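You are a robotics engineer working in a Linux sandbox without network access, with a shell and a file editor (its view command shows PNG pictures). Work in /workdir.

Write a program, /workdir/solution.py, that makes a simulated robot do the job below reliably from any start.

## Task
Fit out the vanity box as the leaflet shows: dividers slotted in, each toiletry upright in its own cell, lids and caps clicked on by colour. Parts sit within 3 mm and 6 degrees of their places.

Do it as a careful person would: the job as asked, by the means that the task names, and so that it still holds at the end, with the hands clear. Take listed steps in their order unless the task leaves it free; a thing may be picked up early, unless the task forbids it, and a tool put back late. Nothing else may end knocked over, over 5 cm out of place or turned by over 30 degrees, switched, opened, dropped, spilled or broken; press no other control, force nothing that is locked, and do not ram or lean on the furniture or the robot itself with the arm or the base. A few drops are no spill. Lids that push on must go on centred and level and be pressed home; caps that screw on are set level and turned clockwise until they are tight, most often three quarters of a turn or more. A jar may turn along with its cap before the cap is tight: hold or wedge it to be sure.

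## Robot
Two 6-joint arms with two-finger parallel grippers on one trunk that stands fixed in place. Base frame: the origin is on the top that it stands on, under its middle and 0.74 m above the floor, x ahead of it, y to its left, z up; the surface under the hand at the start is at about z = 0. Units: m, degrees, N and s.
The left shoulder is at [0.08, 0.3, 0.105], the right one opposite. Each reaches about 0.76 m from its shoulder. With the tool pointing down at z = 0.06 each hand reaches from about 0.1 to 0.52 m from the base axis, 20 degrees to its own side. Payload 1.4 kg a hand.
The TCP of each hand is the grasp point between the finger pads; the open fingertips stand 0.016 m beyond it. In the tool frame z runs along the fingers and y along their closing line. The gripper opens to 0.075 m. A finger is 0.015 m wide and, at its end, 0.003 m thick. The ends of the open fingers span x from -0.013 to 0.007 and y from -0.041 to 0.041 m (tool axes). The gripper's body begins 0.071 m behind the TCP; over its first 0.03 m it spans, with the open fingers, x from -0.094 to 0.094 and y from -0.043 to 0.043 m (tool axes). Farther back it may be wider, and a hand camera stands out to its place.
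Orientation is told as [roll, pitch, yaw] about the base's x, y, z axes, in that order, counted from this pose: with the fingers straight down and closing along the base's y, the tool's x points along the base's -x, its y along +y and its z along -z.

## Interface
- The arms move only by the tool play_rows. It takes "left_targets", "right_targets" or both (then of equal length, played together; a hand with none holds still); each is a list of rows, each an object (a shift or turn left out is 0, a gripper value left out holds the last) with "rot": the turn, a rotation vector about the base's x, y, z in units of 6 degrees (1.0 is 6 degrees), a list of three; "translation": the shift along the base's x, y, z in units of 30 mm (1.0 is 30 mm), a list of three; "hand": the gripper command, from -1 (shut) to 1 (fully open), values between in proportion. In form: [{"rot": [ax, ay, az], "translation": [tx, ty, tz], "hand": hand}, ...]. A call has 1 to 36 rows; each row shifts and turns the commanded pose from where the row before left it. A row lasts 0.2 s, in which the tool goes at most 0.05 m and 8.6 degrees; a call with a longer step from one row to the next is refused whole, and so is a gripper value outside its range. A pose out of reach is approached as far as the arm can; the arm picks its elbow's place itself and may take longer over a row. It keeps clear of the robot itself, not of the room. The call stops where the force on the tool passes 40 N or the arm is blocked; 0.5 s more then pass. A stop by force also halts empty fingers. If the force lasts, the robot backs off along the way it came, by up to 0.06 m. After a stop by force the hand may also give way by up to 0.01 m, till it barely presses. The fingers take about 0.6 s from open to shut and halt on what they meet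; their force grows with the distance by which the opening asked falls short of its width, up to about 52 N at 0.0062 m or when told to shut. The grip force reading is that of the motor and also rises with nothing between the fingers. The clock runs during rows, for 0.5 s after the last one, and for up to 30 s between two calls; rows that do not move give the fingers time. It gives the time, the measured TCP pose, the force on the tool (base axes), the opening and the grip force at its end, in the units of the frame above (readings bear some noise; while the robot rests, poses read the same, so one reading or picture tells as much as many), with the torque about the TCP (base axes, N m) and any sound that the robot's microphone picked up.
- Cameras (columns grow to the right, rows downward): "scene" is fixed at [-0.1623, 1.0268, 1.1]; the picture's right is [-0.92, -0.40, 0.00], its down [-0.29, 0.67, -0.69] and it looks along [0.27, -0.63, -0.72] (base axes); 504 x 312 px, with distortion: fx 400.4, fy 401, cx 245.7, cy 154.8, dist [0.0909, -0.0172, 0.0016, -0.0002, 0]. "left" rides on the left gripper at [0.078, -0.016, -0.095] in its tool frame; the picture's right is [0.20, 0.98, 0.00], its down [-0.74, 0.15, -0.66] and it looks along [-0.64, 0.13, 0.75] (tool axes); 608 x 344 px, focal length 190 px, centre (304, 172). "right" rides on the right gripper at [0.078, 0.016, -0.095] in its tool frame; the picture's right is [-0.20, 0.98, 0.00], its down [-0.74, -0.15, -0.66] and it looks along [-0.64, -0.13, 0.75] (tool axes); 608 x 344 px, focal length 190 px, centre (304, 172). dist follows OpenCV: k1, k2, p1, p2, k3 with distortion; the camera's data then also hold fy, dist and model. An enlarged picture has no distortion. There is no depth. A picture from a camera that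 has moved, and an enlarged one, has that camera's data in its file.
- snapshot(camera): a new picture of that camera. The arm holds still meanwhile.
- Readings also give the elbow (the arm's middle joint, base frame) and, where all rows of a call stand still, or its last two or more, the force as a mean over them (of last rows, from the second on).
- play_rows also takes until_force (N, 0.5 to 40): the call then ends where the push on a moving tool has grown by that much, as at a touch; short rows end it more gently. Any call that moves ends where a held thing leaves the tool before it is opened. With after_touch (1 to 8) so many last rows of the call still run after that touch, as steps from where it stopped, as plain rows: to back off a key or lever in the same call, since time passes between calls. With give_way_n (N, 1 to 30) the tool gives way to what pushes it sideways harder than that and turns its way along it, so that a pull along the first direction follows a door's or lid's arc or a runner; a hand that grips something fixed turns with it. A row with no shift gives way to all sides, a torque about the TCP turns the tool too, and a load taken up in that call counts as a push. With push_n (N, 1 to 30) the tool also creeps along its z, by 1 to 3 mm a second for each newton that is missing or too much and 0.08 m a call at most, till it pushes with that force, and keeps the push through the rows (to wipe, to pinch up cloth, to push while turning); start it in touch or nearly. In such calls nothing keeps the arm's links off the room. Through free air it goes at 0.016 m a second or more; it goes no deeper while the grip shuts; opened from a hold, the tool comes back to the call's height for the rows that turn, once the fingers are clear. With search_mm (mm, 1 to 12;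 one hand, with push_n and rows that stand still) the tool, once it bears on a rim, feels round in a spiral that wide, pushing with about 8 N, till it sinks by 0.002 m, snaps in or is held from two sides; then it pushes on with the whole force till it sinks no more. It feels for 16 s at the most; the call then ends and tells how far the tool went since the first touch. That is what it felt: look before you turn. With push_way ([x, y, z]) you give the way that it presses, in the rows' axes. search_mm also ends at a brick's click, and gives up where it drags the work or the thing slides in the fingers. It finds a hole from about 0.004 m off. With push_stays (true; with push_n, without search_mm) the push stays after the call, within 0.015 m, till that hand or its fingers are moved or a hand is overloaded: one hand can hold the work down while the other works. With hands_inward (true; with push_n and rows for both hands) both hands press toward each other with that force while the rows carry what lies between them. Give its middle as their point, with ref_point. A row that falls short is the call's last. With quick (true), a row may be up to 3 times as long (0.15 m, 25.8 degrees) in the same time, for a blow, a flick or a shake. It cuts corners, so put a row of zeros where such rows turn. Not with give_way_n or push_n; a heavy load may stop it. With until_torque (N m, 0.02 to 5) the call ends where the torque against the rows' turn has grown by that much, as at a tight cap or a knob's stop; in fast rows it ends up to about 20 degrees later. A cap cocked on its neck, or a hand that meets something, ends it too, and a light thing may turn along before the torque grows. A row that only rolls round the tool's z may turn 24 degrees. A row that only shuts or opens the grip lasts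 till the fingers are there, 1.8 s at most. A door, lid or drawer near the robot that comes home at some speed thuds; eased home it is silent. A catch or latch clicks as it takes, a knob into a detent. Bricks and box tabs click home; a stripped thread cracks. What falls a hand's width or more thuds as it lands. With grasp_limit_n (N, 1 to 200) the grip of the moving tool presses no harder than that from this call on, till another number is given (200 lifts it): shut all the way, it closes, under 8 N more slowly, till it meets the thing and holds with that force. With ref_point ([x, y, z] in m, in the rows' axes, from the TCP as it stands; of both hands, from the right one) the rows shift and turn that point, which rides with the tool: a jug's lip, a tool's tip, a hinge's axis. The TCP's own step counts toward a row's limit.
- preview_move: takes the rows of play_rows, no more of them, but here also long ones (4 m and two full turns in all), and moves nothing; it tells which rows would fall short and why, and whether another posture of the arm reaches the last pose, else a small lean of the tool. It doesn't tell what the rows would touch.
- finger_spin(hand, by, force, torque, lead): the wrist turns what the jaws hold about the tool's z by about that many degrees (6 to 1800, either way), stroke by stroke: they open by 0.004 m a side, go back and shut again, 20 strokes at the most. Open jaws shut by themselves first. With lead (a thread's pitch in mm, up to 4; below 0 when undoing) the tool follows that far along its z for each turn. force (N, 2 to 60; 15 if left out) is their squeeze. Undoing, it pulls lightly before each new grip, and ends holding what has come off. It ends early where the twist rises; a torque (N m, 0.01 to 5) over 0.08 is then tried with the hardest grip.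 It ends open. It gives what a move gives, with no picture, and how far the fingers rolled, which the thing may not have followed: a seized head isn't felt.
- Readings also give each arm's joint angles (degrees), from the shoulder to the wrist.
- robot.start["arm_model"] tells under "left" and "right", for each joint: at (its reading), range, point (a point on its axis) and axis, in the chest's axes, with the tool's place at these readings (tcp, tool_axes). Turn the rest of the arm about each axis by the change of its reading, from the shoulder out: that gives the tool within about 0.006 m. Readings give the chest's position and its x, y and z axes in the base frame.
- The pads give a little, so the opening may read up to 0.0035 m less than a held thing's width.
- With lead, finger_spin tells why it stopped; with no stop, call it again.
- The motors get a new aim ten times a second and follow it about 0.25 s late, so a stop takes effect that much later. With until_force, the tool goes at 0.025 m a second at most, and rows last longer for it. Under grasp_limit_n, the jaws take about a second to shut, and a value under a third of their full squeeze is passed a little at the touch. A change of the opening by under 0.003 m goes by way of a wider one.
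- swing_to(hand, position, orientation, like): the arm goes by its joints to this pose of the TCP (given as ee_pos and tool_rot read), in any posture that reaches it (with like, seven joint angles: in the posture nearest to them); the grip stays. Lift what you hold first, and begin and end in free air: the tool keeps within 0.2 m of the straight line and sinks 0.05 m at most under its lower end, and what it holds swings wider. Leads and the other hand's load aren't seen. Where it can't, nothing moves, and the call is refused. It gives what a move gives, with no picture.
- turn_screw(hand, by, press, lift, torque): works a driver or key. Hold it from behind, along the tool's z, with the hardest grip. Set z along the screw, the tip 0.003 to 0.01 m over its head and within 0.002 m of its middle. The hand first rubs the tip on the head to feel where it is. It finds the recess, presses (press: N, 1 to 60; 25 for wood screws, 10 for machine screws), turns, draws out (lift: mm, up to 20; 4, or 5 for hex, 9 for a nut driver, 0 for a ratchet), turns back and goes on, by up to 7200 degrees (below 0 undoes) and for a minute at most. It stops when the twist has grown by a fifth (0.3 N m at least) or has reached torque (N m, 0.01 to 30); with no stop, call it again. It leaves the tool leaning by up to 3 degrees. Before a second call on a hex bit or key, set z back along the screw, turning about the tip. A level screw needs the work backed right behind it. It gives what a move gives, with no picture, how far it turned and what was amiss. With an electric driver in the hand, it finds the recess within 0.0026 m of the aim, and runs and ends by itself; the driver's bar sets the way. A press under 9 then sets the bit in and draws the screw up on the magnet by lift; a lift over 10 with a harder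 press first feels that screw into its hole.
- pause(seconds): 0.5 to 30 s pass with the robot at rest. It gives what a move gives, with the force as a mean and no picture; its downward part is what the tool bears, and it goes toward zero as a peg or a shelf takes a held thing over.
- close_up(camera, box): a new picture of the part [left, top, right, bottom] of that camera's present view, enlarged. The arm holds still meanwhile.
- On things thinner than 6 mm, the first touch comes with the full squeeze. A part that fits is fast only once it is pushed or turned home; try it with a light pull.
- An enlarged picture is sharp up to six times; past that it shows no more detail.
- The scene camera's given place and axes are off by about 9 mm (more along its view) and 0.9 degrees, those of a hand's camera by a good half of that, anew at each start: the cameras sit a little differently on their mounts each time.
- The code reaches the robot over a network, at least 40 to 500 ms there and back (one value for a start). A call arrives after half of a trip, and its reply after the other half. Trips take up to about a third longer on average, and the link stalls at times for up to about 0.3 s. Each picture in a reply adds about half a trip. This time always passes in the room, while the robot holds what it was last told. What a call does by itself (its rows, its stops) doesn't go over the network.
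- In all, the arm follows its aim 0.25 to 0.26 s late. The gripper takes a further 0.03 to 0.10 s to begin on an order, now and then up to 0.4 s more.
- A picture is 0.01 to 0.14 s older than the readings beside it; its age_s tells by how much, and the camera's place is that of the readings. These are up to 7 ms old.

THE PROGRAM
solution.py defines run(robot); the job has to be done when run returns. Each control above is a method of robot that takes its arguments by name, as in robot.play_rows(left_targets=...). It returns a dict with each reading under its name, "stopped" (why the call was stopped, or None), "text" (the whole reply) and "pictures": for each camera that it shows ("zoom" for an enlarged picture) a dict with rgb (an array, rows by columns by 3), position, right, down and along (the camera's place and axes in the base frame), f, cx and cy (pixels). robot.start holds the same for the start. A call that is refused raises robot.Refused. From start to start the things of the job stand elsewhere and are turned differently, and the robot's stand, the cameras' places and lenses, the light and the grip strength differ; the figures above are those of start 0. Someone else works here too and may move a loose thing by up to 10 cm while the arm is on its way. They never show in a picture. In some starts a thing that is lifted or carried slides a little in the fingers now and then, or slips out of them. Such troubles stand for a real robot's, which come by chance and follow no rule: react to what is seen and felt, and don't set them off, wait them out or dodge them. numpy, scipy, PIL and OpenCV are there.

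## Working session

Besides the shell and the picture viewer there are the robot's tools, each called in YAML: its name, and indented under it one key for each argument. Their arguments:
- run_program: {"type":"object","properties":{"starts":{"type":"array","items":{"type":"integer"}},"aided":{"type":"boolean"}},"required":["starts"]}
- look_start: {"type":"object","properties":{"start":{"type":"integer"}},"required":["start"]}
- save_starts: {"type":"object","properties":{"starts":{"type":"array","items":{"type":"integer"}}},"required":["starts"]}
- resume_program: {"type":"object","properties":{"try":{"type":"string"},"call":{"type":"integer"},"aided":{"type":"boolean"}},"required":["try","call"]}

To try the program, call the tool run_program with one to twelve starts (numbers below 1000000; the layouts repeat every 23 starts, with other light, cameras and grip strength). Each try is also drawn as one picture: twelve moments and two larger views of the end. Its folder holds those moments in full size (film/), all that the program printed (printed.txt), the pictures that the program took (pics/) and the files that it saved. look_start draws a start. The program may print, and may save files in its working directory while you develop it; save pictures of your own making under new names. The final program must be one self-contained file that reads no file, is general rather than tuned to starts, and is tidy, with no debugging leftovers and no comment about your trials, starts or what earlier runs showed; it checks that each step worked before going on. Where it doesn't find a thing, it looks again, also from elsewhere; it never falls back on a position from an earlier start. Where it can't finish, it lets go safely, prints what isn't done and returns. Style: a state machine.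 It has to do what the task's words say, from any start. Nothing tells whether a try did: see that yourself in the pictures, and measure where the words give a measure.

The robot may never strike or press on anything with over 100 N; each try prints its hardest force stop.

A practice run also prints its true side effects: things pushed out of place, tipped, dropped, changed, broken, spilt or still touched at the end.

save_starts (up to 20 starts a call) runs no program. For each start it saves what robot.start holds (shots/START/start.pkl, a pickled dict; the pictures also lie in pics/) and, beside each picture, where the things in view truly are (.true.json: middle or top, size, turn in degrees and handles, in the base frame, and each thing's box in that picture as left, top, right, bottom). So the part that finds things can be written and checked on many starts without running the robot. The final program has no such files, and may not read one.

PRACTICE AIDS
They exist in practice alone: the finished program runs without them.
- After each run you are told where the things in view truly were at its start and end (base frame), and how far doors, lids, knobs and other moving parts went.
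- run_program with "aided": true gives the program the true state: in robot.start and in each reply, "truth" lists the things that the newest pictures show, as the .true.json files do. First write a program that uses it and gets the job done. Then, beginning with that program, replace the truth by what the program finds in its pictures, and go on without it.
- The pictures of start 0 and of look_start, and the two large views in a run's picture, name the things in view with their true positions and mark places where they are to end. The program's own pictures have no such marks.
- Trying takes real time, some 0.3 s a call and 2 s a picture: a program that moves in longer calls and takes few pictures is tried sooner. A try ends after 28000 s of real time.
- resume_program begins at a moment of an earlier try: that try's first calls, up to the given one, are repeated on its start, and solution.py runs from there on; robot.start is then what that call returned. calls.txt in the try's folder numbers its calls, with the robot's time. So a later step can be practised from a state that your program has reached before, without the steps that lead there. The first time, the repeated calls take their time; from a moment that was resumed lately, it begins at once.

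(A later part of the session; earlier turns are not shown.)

run_program:
  starts: [46,47,48,49,50,51,52,53]
  aided: true

```text
start 46: the program ran to its end; ended at 1612 s after 970 calls; force stops 0; side effects: none; picture: runs/024_start46/film.png
truly, at the start (base frame, m): vanity box middle [0.29, 0.154, 0.023], turned -177.0 degrees; long divider middle [0.163, 0.485, 0.025], turned -90.0 degrees; short divider middle [0.263, 0.485, 0.025], turned -90.0 degrees; long divider middle [0.213, 0.485, 0.025], turned -90.0 degrees; short divider middle [0.313, 0.485, 0.025], turned -90.0 degrees; rose water bottle middle [0.239, 0.615, 0.05], turned 179.0 degrees; hair oil bottle middle [0.298, 0.321, 0.047], turned 95.0 degrees; talc tin middle [0.593, 0.497, 0.051], turned -33.0 degrees; cotton bud tub middle [0.304, -0.298, 0.022], turned 176.0 degrees; sandal soap carton middle [0.491, -0.2, 0.033], turned -85.0 degrees; henna carton middle [0.477, -0.073, 0.038], turned 84.0 degrees; cold cream pot middle [0.371, -0.276, 0.028], turned 2.0 degrees; balm pot middle [0.037, -0.165, 0.028], turned 104.0 degrees; face clay pot middle [0.35, -0.152, 0.036], turned -175.0 degrees; rose water cap middle [0.26, -0.269, 0.012], turned 180.0 degrees; hair oil cap middle [0.255, -0.094, 0.018], turned 39.0 degrees
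truly, at the end (base frame, m): vanity box middle [0.29, 0.154, 0.023], turned -177.0 degrees; long divider middle [0.292, 0.126, 0.027], turned -177.0 degrees; short divider middle [0.321, 0.156, 0.027], turned 93.0 degrees; long divider middle [0.289, 0.183, 0.027], turned -177.0 degrees; short divider middle [0.258, 0.152, 0.027], turned 93.0 degrees; rose water bottle middle [0.355, 0.1, 0.052], turned 47.0 degrees; hair oil bottle middle [0.292, 0.097, 0.057], turned 9.0 degrees; talc tin middle [0.231, 0.094, 0.061], turned -51.0 degrees; cotton bud tub middle [0.353, 0.159, 0.05], turned 54.0 degrees; sandal soap carton middle [0.29, 0.154, 0.043], turned 3.0 degrees; henna carton middle [0.227, 0.15, 0.048], turned -178.0 degrees; cold cream pot middle [0.349, 0.215, 0.038], turned 12.0 degrees; balm pot middle [0.037, -0.165, 0.028], turned 104.0 degrees; face clay pot middle [0.224, 0.208, 0.038], turned 123.0 degrees; rose water cap middle [0.355, 0.1, 0.092], turned -75.0 degrees; hair oil cap middle [0.292, 0.097, 0.102], turned 21.0 degrees
slot_in, long divider: it sticks in its slots
grasp, balm pot: the robot would not get there
grasp, balm pot: the robot would not get there
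approach, balm pot: no clear way
seek, balm pot: no clear way
grasp, balm pot: the robot would not get there
Not done: balm pot, balm lid
calls 970 pics 241 real 2594 cpu 188 MB 401

start 47: the program ran to its end; ended at 1294 s after 963 calls; force stops 0; side effects: none; picture: runs/024_start47/film.png
truly, at the start (base frame, m): vanity box middle [0.294, -0.012, 0.023], turned -93.0 degrees; long divider middle [0.163, 0.285, 0.025], turned -90.0 degrees; short divider middle [0.263, 0.285, 0.025], turned -90.0 degrees; long divider middle [0.213, 0.285, 0.025], turned -90.0 degrees; short divider middle [0.313, 0.285, 0.025], turned -90.0 degrees; rose water bottle middle [0.125, 0.492, 0.042], turned 111.0 degrees; hair oil bottle middle [0.356, 0.376, 0.055], turned 111.0 degrees; talc tin middle [0.098, 0.102, 0.051], turned -125.0 degrees; cotton bud tub middle [0.437, -0.11, 0.04], turned 9.0 degrees; sandal soap carton middle [0.476, -0.298, 0.037], turned -101.0 degrees; henna carton middle [0.377, -0.226, 0.046], turned 70.0 degrees; cold cream pot middle [0.076, -0.068, 0.028], turned 92.0 degrees; balm pot middle [0.063, -0.465, 0.028], turned 111.0 degrees; face clay pot middle [0.564, -0.356, 0.028], turned 74.0 degrees; rose water cap middle [0.268, -0.412, 0.018], turned -54.0 degrees; hair oil cap middle [0.224, -0.251, 0.018], turned -36.0 degrees
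truly, at the end (base frame, m): vanity box middle [0.294, -0.012, 0.023], turned -93.0 degrees; long divider middle [0.323, -0.013, 0.027], turned -93.0 degrees; short divider middle [0.296, 0.02, 0.027], turned -3.0 degrees; long divider middle [0.266, -0.01, 0.027], turned -93.0 degrees; short divider middle [0.293, -0.043, 0.027], turned -2.0 degrees; rose water bottle middle [0.353, 0.048, 0.052], turned 63.0 degrees; hair oil bottle middle [0.351, -0.014, 0.057], turned -141.0 degrees; talc tin middle [0.348, -0.077, 0.061], turned -176.0 degrees; cotton bud tub middle [0.297, 0.051, 0.05], turned 17.0 degrees; sandal soap carton middle [0.294, -0.012, 0.043], turned -93.0 degrees; henna carton middle [0.29, -0.074, 0.048], turned 88.0 degrees; cold cream pot middle [0.24, 0.054, 0.038], turned -61.0 degrees; balm pot middle [0.237, -0.009, 0.038], turned -61.0 degrees; face clay pot middle [0.235, -0.072, 0.038], turned 122.0 degrees; rose water cap middle [0.353, 0.048, 0.092], turned 69.0 degrees; hair oil cap middle [0.351, -0.014, 0.102], turned -63.0 degrees
approach, long divider: there is no room for the hand
   [339] stopped: stopped in row 12 (left hand): the held thing left the tool; the commanded pose is now the measured one
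carry, hair oil bottle: stopped in row 12 (left hand): the held thing left the tool; the commanded pose is now the measured one
approach, balm lid: there is no room for the hand
approach, balm lid: there is no room for the hand
seek, balm lid: no place to look from
grasp, balm lid: the robot would not get there
approach, balm lid: there is no room for the hand
approach, balm lid: there is no room for the hand
grasp, balm lid: the robot would not get there
Not done: balm lid
calls 963 pics 238 real 2150 cpu 199 MB 408

start 48: the program ran to its end; ended at 1368 s after 1053 calls; force stops 0; side effects: none; picture: runs/024_start48/film.png
truly, at the start (base frame, m): vanity box middle [0.307, 0.123, 0.023], turned -93.0 degrees; long divider middle [0.197, 0.416, 0.025], turned -85.0 degrees; short divider middle [0.297, 0.424, 0.025], turned -85.0 degrees; long divider middle [0.247, 0.42, 0.025], turned -85.0 degrees; short divider middle [0.347, 0.428, 0.025], turned -85.0 degrees; rose water bottle middle [0.403, 0.641, 0.021], turned -178.0 degrees; hair oil bottle middle [0.449, 0.31, 0.055], turned 97.0 degrees; talc tin middle [0.478, 0.192, 0.051], turned 107.0 degrees; cotton bud tub middle [0.382, -0.14, 0.048], turned -106.0 degrees; sandal soap carton middle [0.359, -0.394, 0.033], turned -108.0 degrees; henna carton middle [0.246, -0.166, 0.046], turned -91.0 degrees; cold cream pot middle [0.086, 0.088, 0.028], turned 92.0 degrees; balm pot middle [0.465, -0.263, 0.036], turned 27.0 degrees; face clay pot middle [0.451, -0.384, 0.028], turned 29.0 degrees; rose water cap middle [0.319, -0.226, 0.018], turned -19.0 degrees; hair oil cap middle [0.283, -0.105, 0.018], turned -4.0 degrees
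truly, at the end (base frame, m): vanity box middle [0.307, 0.123, 0.023], turned -93.0 degrees; long divider middle [0.336, 0.122, 0.027], turned 87.0 degrees; short divider middle [0.309, 0.155, 0.027], turned 177.0 degrees; long divider middle [0.279, 0.125, 0.027], turned 87.0 degrees; short divider middle [0.305, 0.092, 0.027], turned 177.0 degrees; rose water bottle middle [0.368, 0.183, 0.052], turned 128.0 degrees; hair oil bottle middle [0.364, 0.119, 0.057], turned 79.0 degrees; talc tin middle [0.36, 0.057, 0.061], turned 63.0 degrees; cotton bud tub middle [0.31, 0.185, 0.05], turned -12.0 degrees; sandal soap carton middle [0.307, 0.123, 0.043], turned 86.0 degrees; henna carton middle [0.302, 0.061, 0.048], turned -93.0 degrees; cold cream pot middle [0.255, 0.19, 0.038], turned -11.0 degrees; balm pot middle [0.251, 0.126, 0.038], turned 45.0 degrees; face clay pot middle [0.246, 0.064, 0.038], turned 129.0 degrees; rose water cap middle [0.368, 0.183, 0.092], turned -39.0 degrees; hair oil cap middle [0.364, 0.119, 0.102], turned 31.0 degrees
The vanity box is fitted out.
calls 1053 pics 254 real 2374 cpu 160 MB 398

start 49: the program ran to its end; ended at 1488 s after 1011 calls; force stops 0; side effects: none; picture: runs/024_start49/film.png
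truly, at the start (base frame, m): vanity box middle [0.317, 0.007, 0.023], turned 96.0 degrees; long divider middle [0.163, 0.285, 0.025], turned -90.0 degrees; short divider middle [0.263, 0.285, 0.025], turned -90.0 degrees; long divider middle [0.213, 0.285, 0.025], turned -90.0 degrees; short divider middle [0.313, 0.285, 0.025], turned -90.0 degrees; rose water bottle middle [0.434, 0.505, 0.042], turned -82.0 degrees; hair oil bottle middle [0.415, 0.169, 0.055], turned -44.0 degrees; talc tin middle [0.508, 0.411, 0.051], turned 159.0 degrees; cotton bud tub middle [0.392, -0.396, 0.048], turned -164.0 degrees; sandal soap carton middle [0.247, -0.16, 0.038], turned 171.0 degrees; henna carton middle [0.254, -0.35, 0.046], turned 128.0 degrees; cold cream pot middle [0.141, -0.007, 0.028], turned 69.0 degrees; balm pot middle [0.045, -0.45, 0.028], turned 104.0 degrees; face clay pot middle [0.47, -0.322, 0.032], turned 84.0 degrees; rose water cap middle [0.278, -0.46, 0.014], turned -143.0 degrees; hair oil cap middle [0.25, -0.264, 0.018], turned -109.0 degrees
truly, at the end (base frame, m): vanity box middle [0.316, 0.007, 0.023], turned 96.0 degrees; long divider middle [0.288, 0.004, 0.027], turned -84.0 degrees; short divider middle [0.32, -0.024, 0.027], turned 6.0 degrees; long divider middle [0.345, 0.01, 0.027], turned -84.0 degrees; short divider middle [0.313, 0.038, 0.027], turned 6.0 degrees; rose water bottle middle [0.266, -0.063, 0.052], turned 148.0 degrees; hair oil bottle middle [0.258, 0.0, 0.057], turned 61.0 degrees; talc tin middle [0.253, 0.063, 0.061], turned -41.0 degrees; cotton bud tub middle [0.323, -0.056, 0.05], turned 68.0 degrees; sandal soap carton middle [0.316, 0.007, 0.043], turned 97.0 degrees; henna carton middle [0.308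, 0.07, 0.048], turned 96.0 degrees; cold cream pot middle [0.38, -0.049, 0.038], turned 32.0 degrees; balm pot middle [0.373, 0.014, 0.038], turned -71.0 degrees; face clay pot middle [0.366, 0.076, 0.038], turned 126.0 degrees; rose water cap middle [0.266, -0.063, 0.092], turned -62.0 degrees; hair oil cap middle [0.258, 0.0, 0.102], turned 171.0 degrees
slot_in, short divider: it sticks in its slots
Not done: face clay lid
calls 1011 pics 251 real 2475 cpu 233 MB 407

start 50: the program ran to its end; ended at 1227 s after 984 calls; force stops 0; side effects: none; picture: runs/024_start50/film.png
truly, at the start (base frame, m): vanity box middle [0.398, 0.124, 0.023], turned -88.0 degrees; long divider middle [0.213, 0.435, 0.025], turned -90.0 degrees; short divider middle [0.313, 0.435, 0.025], turned -90.0 degrees; long divider middle [0.263, 0.435, 0.025], turned -90.0 degrees; short divider middle [0.363, 0.435, 0.025], turned -90.0 degrees; rose water bottle middle [0.312, 0.253, 0.043], turned 179.0 degrees; hair oil bottle middle [0.433, 0.49, 0.055], turned -108.0 degrees; talc tin middle [0.589, 0.395, 0.051], turned 12.0 degrees; cotton bud tub middle [0.307, -0.1, 0.048], turned -172.0 degrees; sandal soap carton middle [0.496, -0.16, 0.041], turned 134.0 degrees; henna carton middle [0.473, -0.084, 0.046], turned -68.0 degrees; cold cream pot middle [0.123, 0.083, 0.028], turned 68.0 degrees; balm pot middle [0.365, -0.332, 0.028], turned 57.0 degrees; face clay pot middle [0.372, -0.181, 0.036], turned -172.0 degrees; rose water cap middle [0.304, -0.311, 0.013], turned -15.0 degrees; hair oil cap middle [0.296, -0.193, 0.018], turned 39.0 degrees
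truly, at the end (base frame, m): vanity box middle [0.398, 0.123, 0.023], turned -88.0 degrees; long divider middle [0.426, 0.125, 0.027], turned 92.0 degrees; short divider middle [0.396, 0.155, 0.027], turned -178.0 degrees; long divider middle [0.369, 0.122, 0.027], turned 92.0 degrees; short divider middle [0.399, 0.092, 0.027], turned -178.0 degrees; rose water bottle middle [0.452, 0.189, 0.052], turned -21.0 degrees; hair oil bottle middle [0.454, 0.127, 0.057], turned -158.0 degrees; talc tin middle [0.457, 0.063, 0.061], turned -35.0 degrees; cotton bud tub middle [0.395, 0.186, 0.05], turned -124.0 degrees; sandal soap carton middle [0.397, 0.123, 0.043], turned -88.0 degrees; henna carton middle [0.398, 0.06, 0.048], turned -86.0 degrees; cold cream pot middle [0.338, 0.185, 0.038], turned 5.0 degrees; balm pot middle [0.342, 0.122, 0.038], turned 163.0 degrees; face clay pot middle [0.345, 0.059, 0.038], turned -157.0 degrees; rose water cap middle [0.452, 0.189, 0.092], turned 97.0 degrees; hair oil cap middle [0.454, 0.127, 0.102], turned 63.0 degrees
The vanity box is fitted out.
calls 984 pics 242 real 2132 cpu 155 MB 408

start 51: the program ran to its end; ended at 1401 s after 1030 calls; force stops 0; side effects: none; picture: runs/024_start51/film.png
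truly, at the start (base frame, m): vanity box middle [0.302, -0.001, 0.023], turned 107.0 degrees; long divider middle [0.163, 0.285, 0.025], turned -90.0 degrees; short divider middle [0.263, 0.285, 0.025], turned -90.0 degrees; long divider middle [0.213, 0.285, 0.025], turned -90.0 degrees; short divider middle [0.313, 0.285, 0.025], turned -90.0 degrees; rose water bottle middle [0.412, 0.476, 0.042], turned 162.0 degrees; hair oil bottle middle [0.535, 0.397, 0.021], turned 91.0 degrees; talc tin middle [0.289, 0.417, 0.059], turned -15.0 degrees; cotton bud tub middle [0.53, -0.309, 0.022], turned 93.0 degrees; sandal soap carton middle [0.377, -0.271, 0.041], turned -170.0 degrees; henna carton middle [0.512, -0.382, 0.022], turned 120.0 degrees; cold cream pot middle [0.268, -0.203, 0.036], turned 143.0 degrees; balm pot middle [0.39, -0.128, 0.021], turned 4.0 degrees; face clay pot middle [0.316, -0.473, 0.031], turned 79.0 degrees; rose water cap middle [0.259, -0.46, 0.014], turned -106.0 degrees; hair oil cap middle [0.261, -0.313, 0.018], turned -176.0 degrees
truly, at the end (base frame, m): vanity box middle [0.302, -0.001, 0.023], turned 107.0 degrees; long divider middle [0.274, -0.009, 0.027], turned -73.0 degrees; short divider middle [0.311, -0.031, 0.027], turned -163.0 degrees; long divider middle [0.329, 0.008, 0.027], turned -73.0 degrees; short divider middle [0.292, 0.029, 0.027], turned -163.0 degrees; rose water bottle middle [0.265, -0.078, 0.052], turned 65.0 degrees; hair oil bottle middle [0.247, -0.019, 0.057], turned 178.0 degrees; talc tin middle [0.229, 0.042, 0.061], turned -106.0 degrees; cotton bud tub middle [0.321, -0.06, 0.05], turned 51.0 degrees; sandal soap carton middle [0.3, -0.001, 0.043], turned -72.0 degrees; henna carton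 middle [0.282, 0.061, 0.048], turned 110.0 degrees; cold cream pot middle [0.374, -0.044, 0.038], turned -171.0 degrees; balm pot middle [0.356, 0.016, 0.038], turned -156.0 degrees; face clay pot middle [0.337, 0.077, 0.038], turned -142.0 degrees; rose water cap middle [0.265, -0.078, 0.092], turned 14.0 degrees; hair oil cap middle [0.248, -0.018, 0.102], turned -158.0 degrees
approach, long divider: there is no room for the hand
The vanity box is fitted out.
calls 1030 pics 246 real 2409 cpu 198 MB 400

start 52: the program ran to its end; ended at 1312 s after 1028 calls; force stops 0; side effects: none; picture: runs/024_start52/film.png
truly, at the start (base frame, m): vanity box middle [0.384, -0.078, 0.023], turned 4.0 degrees; long divider middle [0.19, 0.226, 0.025], turned -88.0 degrees; short divider middle [0.29, 0.229, 0.025], turned -88.0 degrees; long divider middle [0.24, 0.228, 0.025], turned -88.0 degrees; short divider middle [0.34, 0.231, 0.025], turned -88.0 degrees; rose water bottle middle [0.398, 0.304, 0.05], turned -45.0 degrees; hair oil bottle middle [0.358, 0.044, 0.047], turned 58.0 degrees; talc tin middle [0.213, -0.082, 0.051], turned 0.0 degrees; cotton bud tub middle [0.369, -0.493, 0.048], turned -29.0 degrees; sandal soap carton middle [0.376, -0.282, 0.041], turned 90.0 degrees; henna carton middle [0.556, -0.575, 0.038], turned -85.0 degrees; cold cream pot middle [0.374, -0.4, 0.036], turned 31.0 degrees; balm pot middle [0.222, -0.34, 0.036], turned 70.0 degrees; face clay pot middle [0.102, -0.505, 0.028], turned -93.0 degrees; rose water cap middle [0.26, -0.465, 0.018], turned -149.0 degrees; hair oil cap middle [0.318, -0.331, 0.018], turned 130.0 degrees
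truly, at the end (base frame, m): vanity box middle [0.384, -0.078, 0.023], turned 4.0 degrees; long divider middle [0.383, -0.05, 0.027], turned 4.0 degrees; short divider middle [0.353, -0.08, 0.027], turned -86.0 degrees; long divider middle [0.24, 0.228, 0.025], turned -88.0 degrees; short divider middle [0.415, -0.076, 0.027], turned -86.0 degrees; rose water bottle middle [0.318, -0.025, 0.052], turned 6.0 degrees; hair oil bottle middle [0.38, -0.022, 0.057], turned -93.0 degrees; talc tin middle [0.444, -0.017, 0.061], turned 119.0 degrees; cotton bud tub middle [0.321, -0.082, 0.05], turned -35.0 degrees; sandal soap carton middle [0.383, -0.077, 0.043], turned -176.0 degrees; henna carton middle [0.447, -0.074, 0.048], turned 4.0 degrees; cold cream pot middle [0.325, -0.138, 0.038], turned 4.0 degrees; balm pot middle [0.388, -0.134, 0.038], turned 74.0 degrees; face clay pot middle [0.45, -0.131, 0.038], turned -48.0 degrees; rose water cap middle [0.318, -0.025, 0.092], turned 144.0 degrees; hair oil cap middle [0.38, -0.022, 0.102], turned 49.0 degrees
grasp, balm lid: the robot would not get there
approach, balm lid: there is no room for the hand
approach, balm lid: there is no room for the hand
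approach, balm lid: there is no room for the hand
Not done: long divider
calls 1028 pics 261 real 2137 cpu 153 MB 418

start 53: the program ran to its end; ended at 1463 s after 1065 calls; force stops 0; side effects: none; picture: runs/024_start53/film.png
truly, at the start (base frame, m): vanity box middle [0.364, 0.069, 0.023], turned 161.0 degrees; long divider middle [0.194, 0.379, 0.025], turned -90.0 degrees; short divider middle [0.294, 0.379, 0.025], turned -90.0 degrees; long divider middle [0.244, 0.379, 0.025], turned -90.0 degrees; short divider middle [0.344, 0.38, 0.025], turned -90.0 degrees; rose water bottle middle [0.328, 0.248, 0.05], turned -166.0 degrees; hair oil bottle middle [0.435, 0.482, 0.055], turned -128.0 degrees; talc tin middle [0.45, 0.368, 0.059], turned 44.0 degrees; cotton bud tub middle [0.567, -0.273, 0.022], turned -85.0 degrees; sandal soap carton middle [0.371, -0.17, 0.041], turned 58.0 degrees; henna carton middle [0.212, -0.444, 0.038], turned -42.0 degrees; cold cream pot middle [0.389, -0.38, 0.028], turned 88.0 degrees; balm pot middle [0.383, -0.275, 0.036], turned -14.0 degrees; face clay pot middle [0.303, -0.383, 0.028], turned 31.0 degrees; rose water cap middle [0.283, -0.282, 0.018], turned 127.0 degrees; hair oil cap middle [0.263, -0.235, 0.018], turned -96.0 degrees
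truly, at the end (base frame, m): vanity box middle [0.364, 0.069, 0.023], turned 161.0 degrees; short divider middle [0.394, 0.059, 0.027], turned 71.0 degrees; long divider middle [0.373, 0.096, 0.027], turned 161.0 degrees; rose water bottle middle [0.404, -0.006, 0.052], turned 175.0 degrees; talc tin middle [0.286, 0.037, 0.061], turned -6.0 degrees; cotton bud tub middle [0.424, 0.048, 0.05], turned 138.0 degrees; sandal soap carton middle [0.364, 0.07, 0.043], turned 160.0 degrees; henna carton middle [0.305, 0.089, 0.048], turned 161.0 degrees; cold cream pot middle [0.442, 0.102, 0.038], turned -122.0 degrees; balm pot middle [0.383, 0.123, 0.038], turned -33.0 degrees; face clay pot middle [0.325, 0.142, 0.038], turned 70.0 degrees; cold cream lid middle [0.442, 0.102, 0.064], turned 119.0 degrees; balm lid middle [0.013, -0.095, 0.007], turned -141.0 degrees; face clay lid middle [0.169, -0.294, 0.011], turned 75.0 degrees; vanity box parts board middle [0.324, 0.379, 0.009], turned -90.0 degrees; vanity box parts board middle [0.344, -0.219, 0.004], turned -89.0 degrees
approach, balm lid: there is no room for the hand
grasp, balm lid: the fingers do not get round it
approach, balm lid: there is no room for the hand
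approach, balm lid: no clear way
grasp, balm lid: the robot would not get there
approach, balm lid: there is no room for the hand
approach, balm lid: there is no room for the hand
grasp, face clay lid: the fingers do not get round it
approach, face clay lid: there is no room for the hand
grasp, face clay lid: the robot would not get there
approach, face clay lid: there is no room for the hand
grasp, face clay lid: the fingers do not get round it
Not done: balm lid, face clay lid
calls 1065 pics 234 real 2342 cpu 228 MB 379
```

```bash
cd /workdir && cat src/n_job.py
```

```text
# ---------------------------------------------------------------- the job, as a state machine

ATTEMPTS, TROUBLES = 10, 30
DEPTH = (RIM - FLOOR) * MM


class Job:
    """Each state is a method that does one step, checks it, and returns the next state."""

    def __init__(self, robot):
        self.rng, self.refusal = np.random.default_rng(0), robot.Refused
        self.room = Room(self.rng)
        self.rig = Rig(Link(robot), self.room, self.rng)
        self.arms, self.calibration = self.rig.arms, Calibration(self.rig.arms, self.room)
        self.shots, self.surveys, self.troubles, self.interrupted = [], 0, 0, None
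        self.part, self.seen, self.leg, self.witness, self.snaps, self.retries = None, None, None, None, 0, 0

    def run(self, state):
        while state:
            try:
                checkpoint(self, state)  # dev
                state = state()
            except (Trouble, self.refusal) as trouble:
                print(f"{state.__name__}, {self.part.name if self.part else 'the table'}: {trouble}")
                say("TROUBLE", trouble)  # dev
                self.troubles += 1
                self.room.box_lost |= isinstance(trouble, BoxLost)
                self.interrupted = self.interrupted if state in (self.recover, self.seek_box) else state
                state = self.recover if self.troubles < TROUBLES + 8 else self.give_up

    # -- getting to know the arms and the table

    def wake(self):
        for arm in self.arms:
            arm.swing_up()
            self.rig.park(arm)
        return self.calibrate

    def calibrate(self):
        """Each arm looks at the box from several postures, which tells its errors."""
        box = self.room.box
        middle = np.array([(0.33 + x, 0.03 + y, 0) for x in (-0.12, 0.12) for y in (-0.25, 0, 0.25)])
        rim = np.array([(x, y, RIM * MM) for x in (-0.1, 0, 0.1) for y in (-0.09, 0, 0.09)])
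        for arm in self.arms:
            shots, been = [], []
            while len(self.calibration.sightings[arm]) < 6:
                if len(shots) == 14:
                    raise Trouble("the box does not show")
                points = middle if box.T is None else apply(box.T, rim)
                shots.append(self.rig.face(points, arm, distance=0.27 if shots else 0.38, unlike=been).look())
                been.append(arm.posture)
                arm.white = table_colour(shots)
                shots[-1].balance(arm.white)
                self.calibration.add_fingers(shots[-1])
                self.calibration.add_box(shots[-1])
            self.shots += shots
            self.rig.park(arm)
        self.room.bound(self.room.back, min(self.room.right, box.T[1, 3] - 0.52))
        return self.survey

    def table_cells(self):
        y = self.room.box.T[1, 3]
        return np.array([(x, y + aside, 0.02) for x in np.arange(0, 0.7, 0.035) for aside in np.arange(-0.6, 0.62, 0.035)
                         if x < 0.5 or abs(aside) > 0.18])

    def survey(self):
        """Looks over the table, again and from elsewhere for as long as something is missing."""
        room, cells = self.room, self.table_cells()
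        need = np.ones(len(cells)) if not self.surveys else self.rng.uniform(0.5, 1, len(cells))
        self.surveys += 1
        for arm in self.arms:
            self.rig.park(self.rig.other(arm))
            for shot in self.rig.scan(arm, cells, need, 4 if self.surveys > 1 else 6):
                self.calibration.add_box(shot)
                self.shots = self.shots[-47:] + [shot]
        for shot in self.shots:
            shot.place()
            shot.balance(shot.arm.white)
        if room.leaflet.T is None:
            room.top = table_top((-0.2, -1.1), (1.0, 1.1))
            room.find_walls(self.shots)
            room.find_leaflet(self.shots)
        if any(board.T is None for board in room.boards):
            room.find_boards(self.shots)
        if any(thing.T is None for thing in [room.leaflet] + room.boards):
            return self.survey if self.surveys < 8 else self.give_up
        room.find_dividers(self.shots)
        for part in sorted(room.parts, key=lambda part: (part.kind == "cover", part.paint == "white", -part.reach)):
            if part.T is None:
                room.find_part(part, self.shots, *room.table)
        say("survey", [p.name for p in room.parts if p.T is None])  # dev
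        if any(part.T is None for part in room.parts) and self.surveys < 3:
            return self.survey
        room.unsure = False
        return self.orient

    def orient(self):
        """Tells the box's front from its back."""
        for k in range(4):
            if self.room.find_front(self.shots):
                self.shots = []
                return self.choose
            T = self.room.box.T @ flat_pose(0, 0, k * np.pi)
            wall = apply(T, np.array([(x, -96, z) for x in (-60, 0, 60) for z in (12, 40)]) * MM)
            if T[0, 1] > -0.5:
                self.shots.append(self.rig.face(wall, elevation=40, facing=[-T[:3, 1]]).look(wall))
        raise Trouble("the box's front does not show")

    # -- one part after the other

    def choose(self):
        """The first part in the leaflet's order that is not in its place."""
        self.part, self.leg, self.snaps, self.retries = None, None, self.rig.link.snaps, 0
        for part in self.room.parts:
            if not part.placed and self.worth_trying(part) and (not part.host or part.host.placed):
                self.part = part
                part.attempts += 1
                return self.seek if part.T is None or part.lost else self.approach
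        return self.finish

    def worth_trying(self, part):
        return part.attempts < ATTEMPTS and self.troubles < TROUBLES

    @property
    def snapped(self):
        return self.part.host and self.rig.link.snaps > self.snaps

    def approach(self):
        """Plans a carry, goes over the part and looks whether it lies as the plan takes it to."""
        part, room, as_planned = self.part, self.room, False
        for _ in range(4):
            if not part.top_known and not room.stands_upright(part):
                return self.read_print
            if as_planned:
                return self.grasp
            leg = self.leg = plan_leg(part, room, self.arms)
            if not leg:
                return self.seek
            hand = leg.start @ leg.grip
            say(part.name, leg.arm.side, "final" * leg.final, np.round(leg.note, 1), "lean", round(np.arctan2(leg.grip[0, 2] + leg.grip[1, 2], -leg.grip[2, 2]) / DEG), (leg.grip[:3, 3] / MM).round())  # dev
            self.rig.hover(leg.arm, hand, max(0.045, part.corners[:, 2].max() - hand[2, 3] + 0.035), WIDEST)
            if not self.sight(leg.arm, leg.start):
                return self.seek
            say("off plan", (twist_to(leg.start, self.seen) * U6).round(1))  # dev
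            as_planned = norm(part.centre - part.at(leg.start).centre) < 8 * MM and norm(twist_to(leg.start, part.T)[3:]) < 6 * DEG
        if not as_planned:
            raise Trouble("its pose is unclear")
        return self.grasp

    def sight(self, arm, like):
        """Finds the part from where an arm's camera is; tells whether it shows."""
        T = self.room.recognise(self.part, arm.look(around(self.part, 15 * MM)))
        if T is not None:
            self.part.T = self.seen = nearest_turn(self.part, T, like)
            self.room.ground(self.part)
        return T is not None

    def read_print(self):
        """Looks at the printed sides of a carton or tub that is not standing, to tell its top from its foot."""
        part, been = self.part, []
        while not part.top_known and len(been) < 4:
            sides = unit([side + 0.4 * EZ for side in (part.T[:3, 1], -part.T[:3, 1]) if side[2] > -0.5])
            arm = self.rig.face(part.corners, distance=0.17, facing=sides, unlike=been)
            been.append(arm.posture)
            if not self.sight(arm, part.T):
                return self.seek
        part.top_known, part.attempts = True, part.attempts - 0.5
        return self.choose

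    def grasp(self):
        """Brings the fingers round the part, shuts them and lifts it."""
        part, leg, arm = self.part, self.leg, self.leg.arm
        hand = self.seen @ leg.grip
        opening = self.rig.opening_for(arm, part.T @ leg.grip, leg.width, part, part.host)
        arm.open_to(opening)
        if opening - leg.width < 11 * MM:
            entry = part.at(self.seen).corners[:, 2].max() - hand[2, 3] + 0.02
            self.rig.descend(arm, hand, entry)
            arm.settle(shifted(hand, entry * way_out(hand)), TIPS, 1.2 * MM, 3)
        if self.rig.descend(arm, hand, 3 * MM) > 6 * MM:
            raise Trouble("the fingers do not get round it")
        arm.settle(hand, TIPS, (0.7 if part.kind == "cover" else 1.0 if part.kind == "divider" else 1.5) * MM, 4)
        say("grasp miss", (twist_to(hand, arm.hand) * U6).round(1), "opening", round(opening / MM))  # dev
        if norm((arm.hand - hand)[:3, 3]) > 5 * MM:
            raise Trouble("the fingers do not get round it")
        arm.open_to(0, grasp_limit_n=25 if part.kind == "carton" else 200)
        say("width", round((arm.width - leg.width) / MM, 1))  # dev
        if not -4.5 * MM < arm.width - leg.width < 3 * MM or arm.width < MM:
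            raise Trouble("the grip is amiss")
        arm.held, arm.hold = part, centred(inv(leg.grip), inv(arm.hand) @ self.seen)
        self.rig.withdraw(arm, self.room.lift_for(part, part.T))
        return self.carry

    def carry(self):
        """Takes the part over the end of its leg."""
        part, leg, arm = self.part, self.leg, self.leg.arm
        self.rig.hover(arm, leg.end @ inv(arm.hold), self.room.lift_for(part, leg.end) + 3 * MM, arm.width)
        self.witness = None
        if not leg.final:
            return self.set_down
        return {"divider": self.slot_in, "cover": self.put_on}.get(part.kind, self.stand_in)

    def set_down(self):
        """Leaves the part on the table, to be taken anew."""
        part, arm = self.part, self.leg.arm
        self.rig.watch_held(arm, [arm.look(around(part, 8 * MM))], 6)
        hand = self.leg.end @ inv(arm.hold)
        self.rig.descend(arm, hand, 8 * MM)
        for depth in np.arange(-4, 13, 3) * MM:
            if self.rig.descend(arm, hand, -depth, False) > 3 * MM:
                break
        say("set down", round(depth / MM), (twist_to(hand, arm.hand) * U6).round(1))  # dev
        self.let_go()
        self.room.ground(part)
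        part.attempts -= 0.5
        return self.choose

    def let_go(self):
        part, arm = self.part, self.leg.arm
        arm.relax()
        arm.held = None
        arm.open_to(self.rig.opening_for(arm, arm.hand, self.leg.width, part, part.host))
        self.rig.withdraw(arm, max(0.04, part.corners[:, 2].max() - arm.hand[2, 3] + 0.03))

    def target(self):
        """The hand's pose with the held part in its place."""
        return nearest_turn(self.part, self.room.goal(self.part), self.part.T) @ inv(self.leg.arm.hold)

    def measure(self, error, points=None, beside=None):
        """Finds, with both cameras, how the held part stands to the box, if it has shifted by up to so many mm."""
        part, arm = self.part, self.leg.arm
        own = self.rig.watch_box(arm)
        self.rig.watch_held(arm, [own if points is None else arm.look(points)] + self.rig.testimony(self.witness, points), error, beside)
        if hand_gap(arm, self.target()[None], arm.width + PLAY, self.room.obstacles(part, part.host))[0] < 0:
            raise Trouble("as it is held, there is no room for the fingers")

    def line_up(self, above, points, tolerance, tries=6):
        """Brings the held part so far above its place, with some of its points true to a tolerance."""
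        arm, hand = self.leg.arm, self.target()
        if arm.hand[2, 3] > hand[2, 3] + above + 6 * MM:
            self.rig.descend(arm, hand, above + MM)
        arm.settle(shifted(hand, above * EZ), apply(arm.hold, points), tolerance, tries)
        say("line up", round(above / MM), (twist_to(shifted(hand, above * EZ) @ arm.hold, self.part.T) * U6).round(1))  # dev

    def stand_in(self):
        """Lowers a bottle, tin, tub, carton or pot into its cell."""
        part, arm, rig = self.part, self.leg.arm, self.rig
        foot = 0.02 * np.array([EX, -EX]) * (not part.round)
        axis = np.vstack([foot, 0.6 * part.size * EZ])
        points = np.vstack([part.corners, part.at(self.room.goal(part)).corners + 0.02 * EZ])
        self.witness = rig.call_witness(arm, points, [arm.hand[:3, 1], -arm.hand[:3, 1]], 45)
        self.measure(6, around(part, 10 * MM))
        self.line_up(DEPTH + 3 * MM, axis, 1.2 * MM)
        for above in (DEPTH - 12 * MM, 4 * MM):
            if rig.descend(arm, self.target(), above) > 5 * MM:
                raise Trouble("it does not go into its cell")
        rig.watch_box(arm)
        self.line_up(0.7 * MM, axis, 0.65 * MM, 9)
        return self.release

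    def slot_in(self):
        """Lowers a divider level into its slots, while the other hand's camera watches both its ends."""
        part, arm, rig = self.part, self.leg.arm, self.rig
        ends = np.array([EX, -EX]) * part.size[0] / 2
        points = np.vstack([part.corners, part.at(self.room.goal(part)).corners + DEPTH * EZ])
        self.witness = rig.call_witness(arm, points, [part.T[:3, 1], -part.T[:3, 1]], 40)
        for error, above in ((6, 5 * MM), (1.5, 1.5 * MM)):
            self.measure(error)
            self.line_up(DEPTH + above, ends, 0.7 * MM)
        self.line_up(DEPTH - 2.5 * MM, ends, 0.8 * MM, 4)
        hand = self.target()
        for above in (DEPTH - 12 * MM, 12 * MM, -2 * MM):
            rig.descend(arm, hand, above, above > 0)
            if above < 0:
                arm.press(hand, PAD * EZ, 6)
            rig.watch_held(arm, rig.testimony(self.witness) or [rig.watch_box(arm)], 3)
            heights = apply(part.T, ends)[:, 2] - self.room.goal(part)[2, 3]
            say("lowered", round(above / MM), (heights / MM).round(1), (twist_to(hand, arm.hand) * U6).round(1))  # dev
            if heights.max() > max(above, 0) + 6 * MM:
                raise Trouble("it sticks in its slots")
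        return self.release

    def put_on(self):
        """Sets a cap or lid centred and level over its neck and presses it until it snaps."""
        part, host, arm, rig = self.part, self.part.host, self.leg.arm, self.rig
        rim = np.r_[np.eye(3)[:2], -np.eye(3)[:2]] * 0.02
        neck = host.size[2] - part.home[2, 3]
        points = np.vstack([around(part, 6 * MM), apply(host.T, host.shape.corners[host.shape.corners[:, 2] > 0.6 * host.size[2]])])
        self.witness = rig.call_witness(arm, points, [arm.hand[:3, 1], -arm.hand[:3, 1]], 35)
        self.measure(5, points, {host: STANDING})
        for _ in range(3):
            self.line_up(neck + 5 * MM, rim, 0.7 * MM)
            self.measure(1.5, points, {host: STANDING})
            say("host", (twist_to(nearest_turn(host, self.room.goal(host), host.T), host.T) * U6).round(1))  # dev
            self.line_up(neck + 1.5 * MM, rim, 0.55 * MM, 8)
            self.line_up(neck - 2.5 * MM, rim, 0.8 * MM, 3)
            hand = self.target()
            short = rig.descend(arm, hand, 0, False)
            say("seated", round(short / MM, 1), (twist_to(hand, arm.hand) * U6).round(1))  # dev
            if self.snapped or short < 0.55 * neck:
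                self.press(hand, arm.hold[:3, 3], (5, 9, 13, 17))
                return self.release
        raise Trouble("it does not go over its neck")

    def press(self, hand, point, forces):
        """Bears down harder and harder until the cover snaps."""
        for force in forces:
            if not self.snapped:
                self.leg.arm.press(hand, point, force)
                say("press", force, (twist_to(hand, self.leg.arm.hand) * U6).round(1), self.rig.link.reading[self.leg.arm.side + "_ft_force"], self.snapped)  # dev

    def push_home(self):
        """Presses with the shut fingers on a cover that sits on its neck but has not snapped."""
        part, arm = self.part, self.leg.arm
        arm.open_to(0)
        tip = FINGERTIP[apply(arm.hand, FINGERTIP)[:, 2].argmin()]
        hand = shifted(arm.hand, apply(part.T, part.size[2] * EZ) - apply(arm.hand, tip))
        arm.settle(shifted(hand, 5 * MM * EZ), np.array([tip, 0 * tip]), MM)
        self.press(hand, tip, (3, 10, 17, 24))
        self.rig.withdraw(arm, 0.04)
        return self.check if self.snapped else self.choose

    def release(self):
        self.let_go()
        return self.check

    def check(self):
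        """Looks whether the part is in its place. A cover that has snapped on is one with its host from here on."""
        if self.snapped:
            self.part.placed, self.part = True, self.part.host
            self.part.wear_cover()
            grips_of.cache_clear()
        part, arm, room = self.part, self.leg.arm, self.room
        part.placed = False
        arm.open_to(min(WIDEST, arm.width + 0.03))
        self.rig.watch_box(arm)
        points = around(part, 6 * MM)
        shown = room.inspect(part, [arm.look(points)] + self.rig.testimony(self.witness, points))
        say("check", shown and room.is_home(part, 2 * MM), (twist_to(nearest_turn(part, room.goal(part), part.T), part.T) * U6).round(1), true_error(self, part))  # dev
        if part.host:
            return self.push_home if shown and room.is_home(part, 4 * MM) else self.choose
        part.placed = shown and room.is_home(part, min(1.7 + 0.3 * (part.attempts + bool(part.cover and part.cover.placed)), 2.9) * MM)
        if part.placed and part.kind == "divider":
            part.T = nearest_turn(part, room.goal(part), part.T)
        return self.choose

    def seek(self):
        """Looks for a part that is not where it was thought to be: close by at first, then all over the table."""
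        part, room = self.part, self.room
        last = None if part.T is None else part.centre[:2]
        part.T, part.lost, room.unsure, shots, been = None, False, True, [], []
        cells = self.table_cells()
        need = np.ones(len(cells))
        for radius in (0.14, 0.22, None, None)[2 * (last is None):]:
            if radius:
                points = np.array([(*(last + radius * np.array(way)), 0.02) for way in itertools.product((-0.7, 0, 0.7), repeat=2)])
                for _ in range(3):
                    shots.append(self.rig.face(points, distance=0.18 + radius, elevation=60, unlike=been).look())
                    been.append(shots[-1].arm.posture)
                area = np.maximum(last - radius, room.table[0]), np.minimum(last + radius, room.table[1])
            else:
                for arm in self.arms:
                    self.rig.park(self.rig.other(arm))
                    shots += self.rig.scan(arm, cells, need, 5)
                area = room.table
            room.find_part(part, shots, *area, RIM)
            if part.T is not None:
                break
        room.unsure = False
        if part.T is None:
            part.attempts += 2
        return self.choose

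    def seek_box(self):
        """Finds the box anew, with the camera of a free hand."""
        room, been = self.room, []
        rim = np.array([(x, y, RIM * MM) for x in (-0.17, 0, 0.17) for y in (-0.17, 0, 0.17)])
        for _ in range(4):
            for arm in self.arms:
                if not arm.held:
                    shot = self.rig.face(apply(room.box.T, rim), arm, distance=0.36, unlike=been).look()
                    been.append(arm.posture)
                    if room.find_box(shot, *(each.held for each in self.arms)):
                        return self.resume
        raise Trouble("the box does not show")

    def recover(self):
        """After any trouble: backs off with what is still held, or else with open fingers."""
        for arm in self.arms:
            arm.relax()
        if self.leg:
            part, leg, arm = self.part, self.leg, self.leg.arm
            if arm.held and self.snapped:
                return self.release
            part.shunned.append((arm, (leg.end if arm.held else leg.start) @ leg.grip))
            if arm.held:
                arm.open_to(0)
                if arm.width < max(MM, leg.width - 6 * MM):
                    arm.held, part.lost = None, True
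            if arm.held:
                self.rig.back_off(arm, self.room.lift_for(part, part.T))
            elif arm.hand[2, 3] < 0.13:
                arm.open_to(min(WIDEST, max(arm.width, leg.width + 2 * PLAY)))
                self.rig.back_off(arm, 0.05)
        return self.seek_box if self.room.box_lost else self.resume

    def resume(self):
        """Picks the job up again after a trouble."""
        self.retries += 1
        if not self.part:
            return self.interrupted
        if self.leg and self.leg.arm.held:
            return self.replan
        if self.snapped or self.interrupted in (self.release, self.check) and self.retries < 5:
            return self.check
        return self.choose

    def replan(self):
        """Goes on with the part as it is held: to its place twice more, then by way of a new grip, or else back."""
        part = self.part
        part.attempts += 1
        leg = plan_leg(part, self.room, self.arms, self.worth_trying(part) and (self.retries < 3 or part.kind == "divider"))
        if leg:
            self.leg = leg
        else:
            self.leg.end, self.leg.final = self.seen, False
        return self.carry

    def finish(self):
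        for arm in self.arms:
            self.rig.park(arm)
        return self.report

    def give_up(self):
        """Lowers whatever is held until it meets something, and lets it go."""
        for arm in self.arms:
            with suppress(Trouble, self.refusal):
                if arm.held:
                    self.rig.descend(arm, arm.hand, 4 * MM - arm.held.corners[:, 2].min(), False)
            with suppress(Trouble, self.refusal):
                arm.held = None
                arm.relax()
                arm.open_to(WIDEST)
                self.rig.withdraw(arm, 0.08)
        return self.report

    def report(self):
        missing = [part.name for part in self.room.parts if not part.placed]
        print("Not done: " + ", ".join(missing) if missing else "The vanity box is fitted out.")


def centred(planned, found):
    """How a part sits in the fingers once they have squared it: as planned across the pads, as found along them."""
    twist = twist_to(planned, found)
    pad = apply(inv(planned), PAD * EZ)
    T = turned(planned, twist[4] * EY, PAD * EZ)
    return shifted(T, (apply(found, pad) - PAD * EZ) * [1, 0, 1])


def run(robot):
    job = Job(robot)
    job.run(job.wake)
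```

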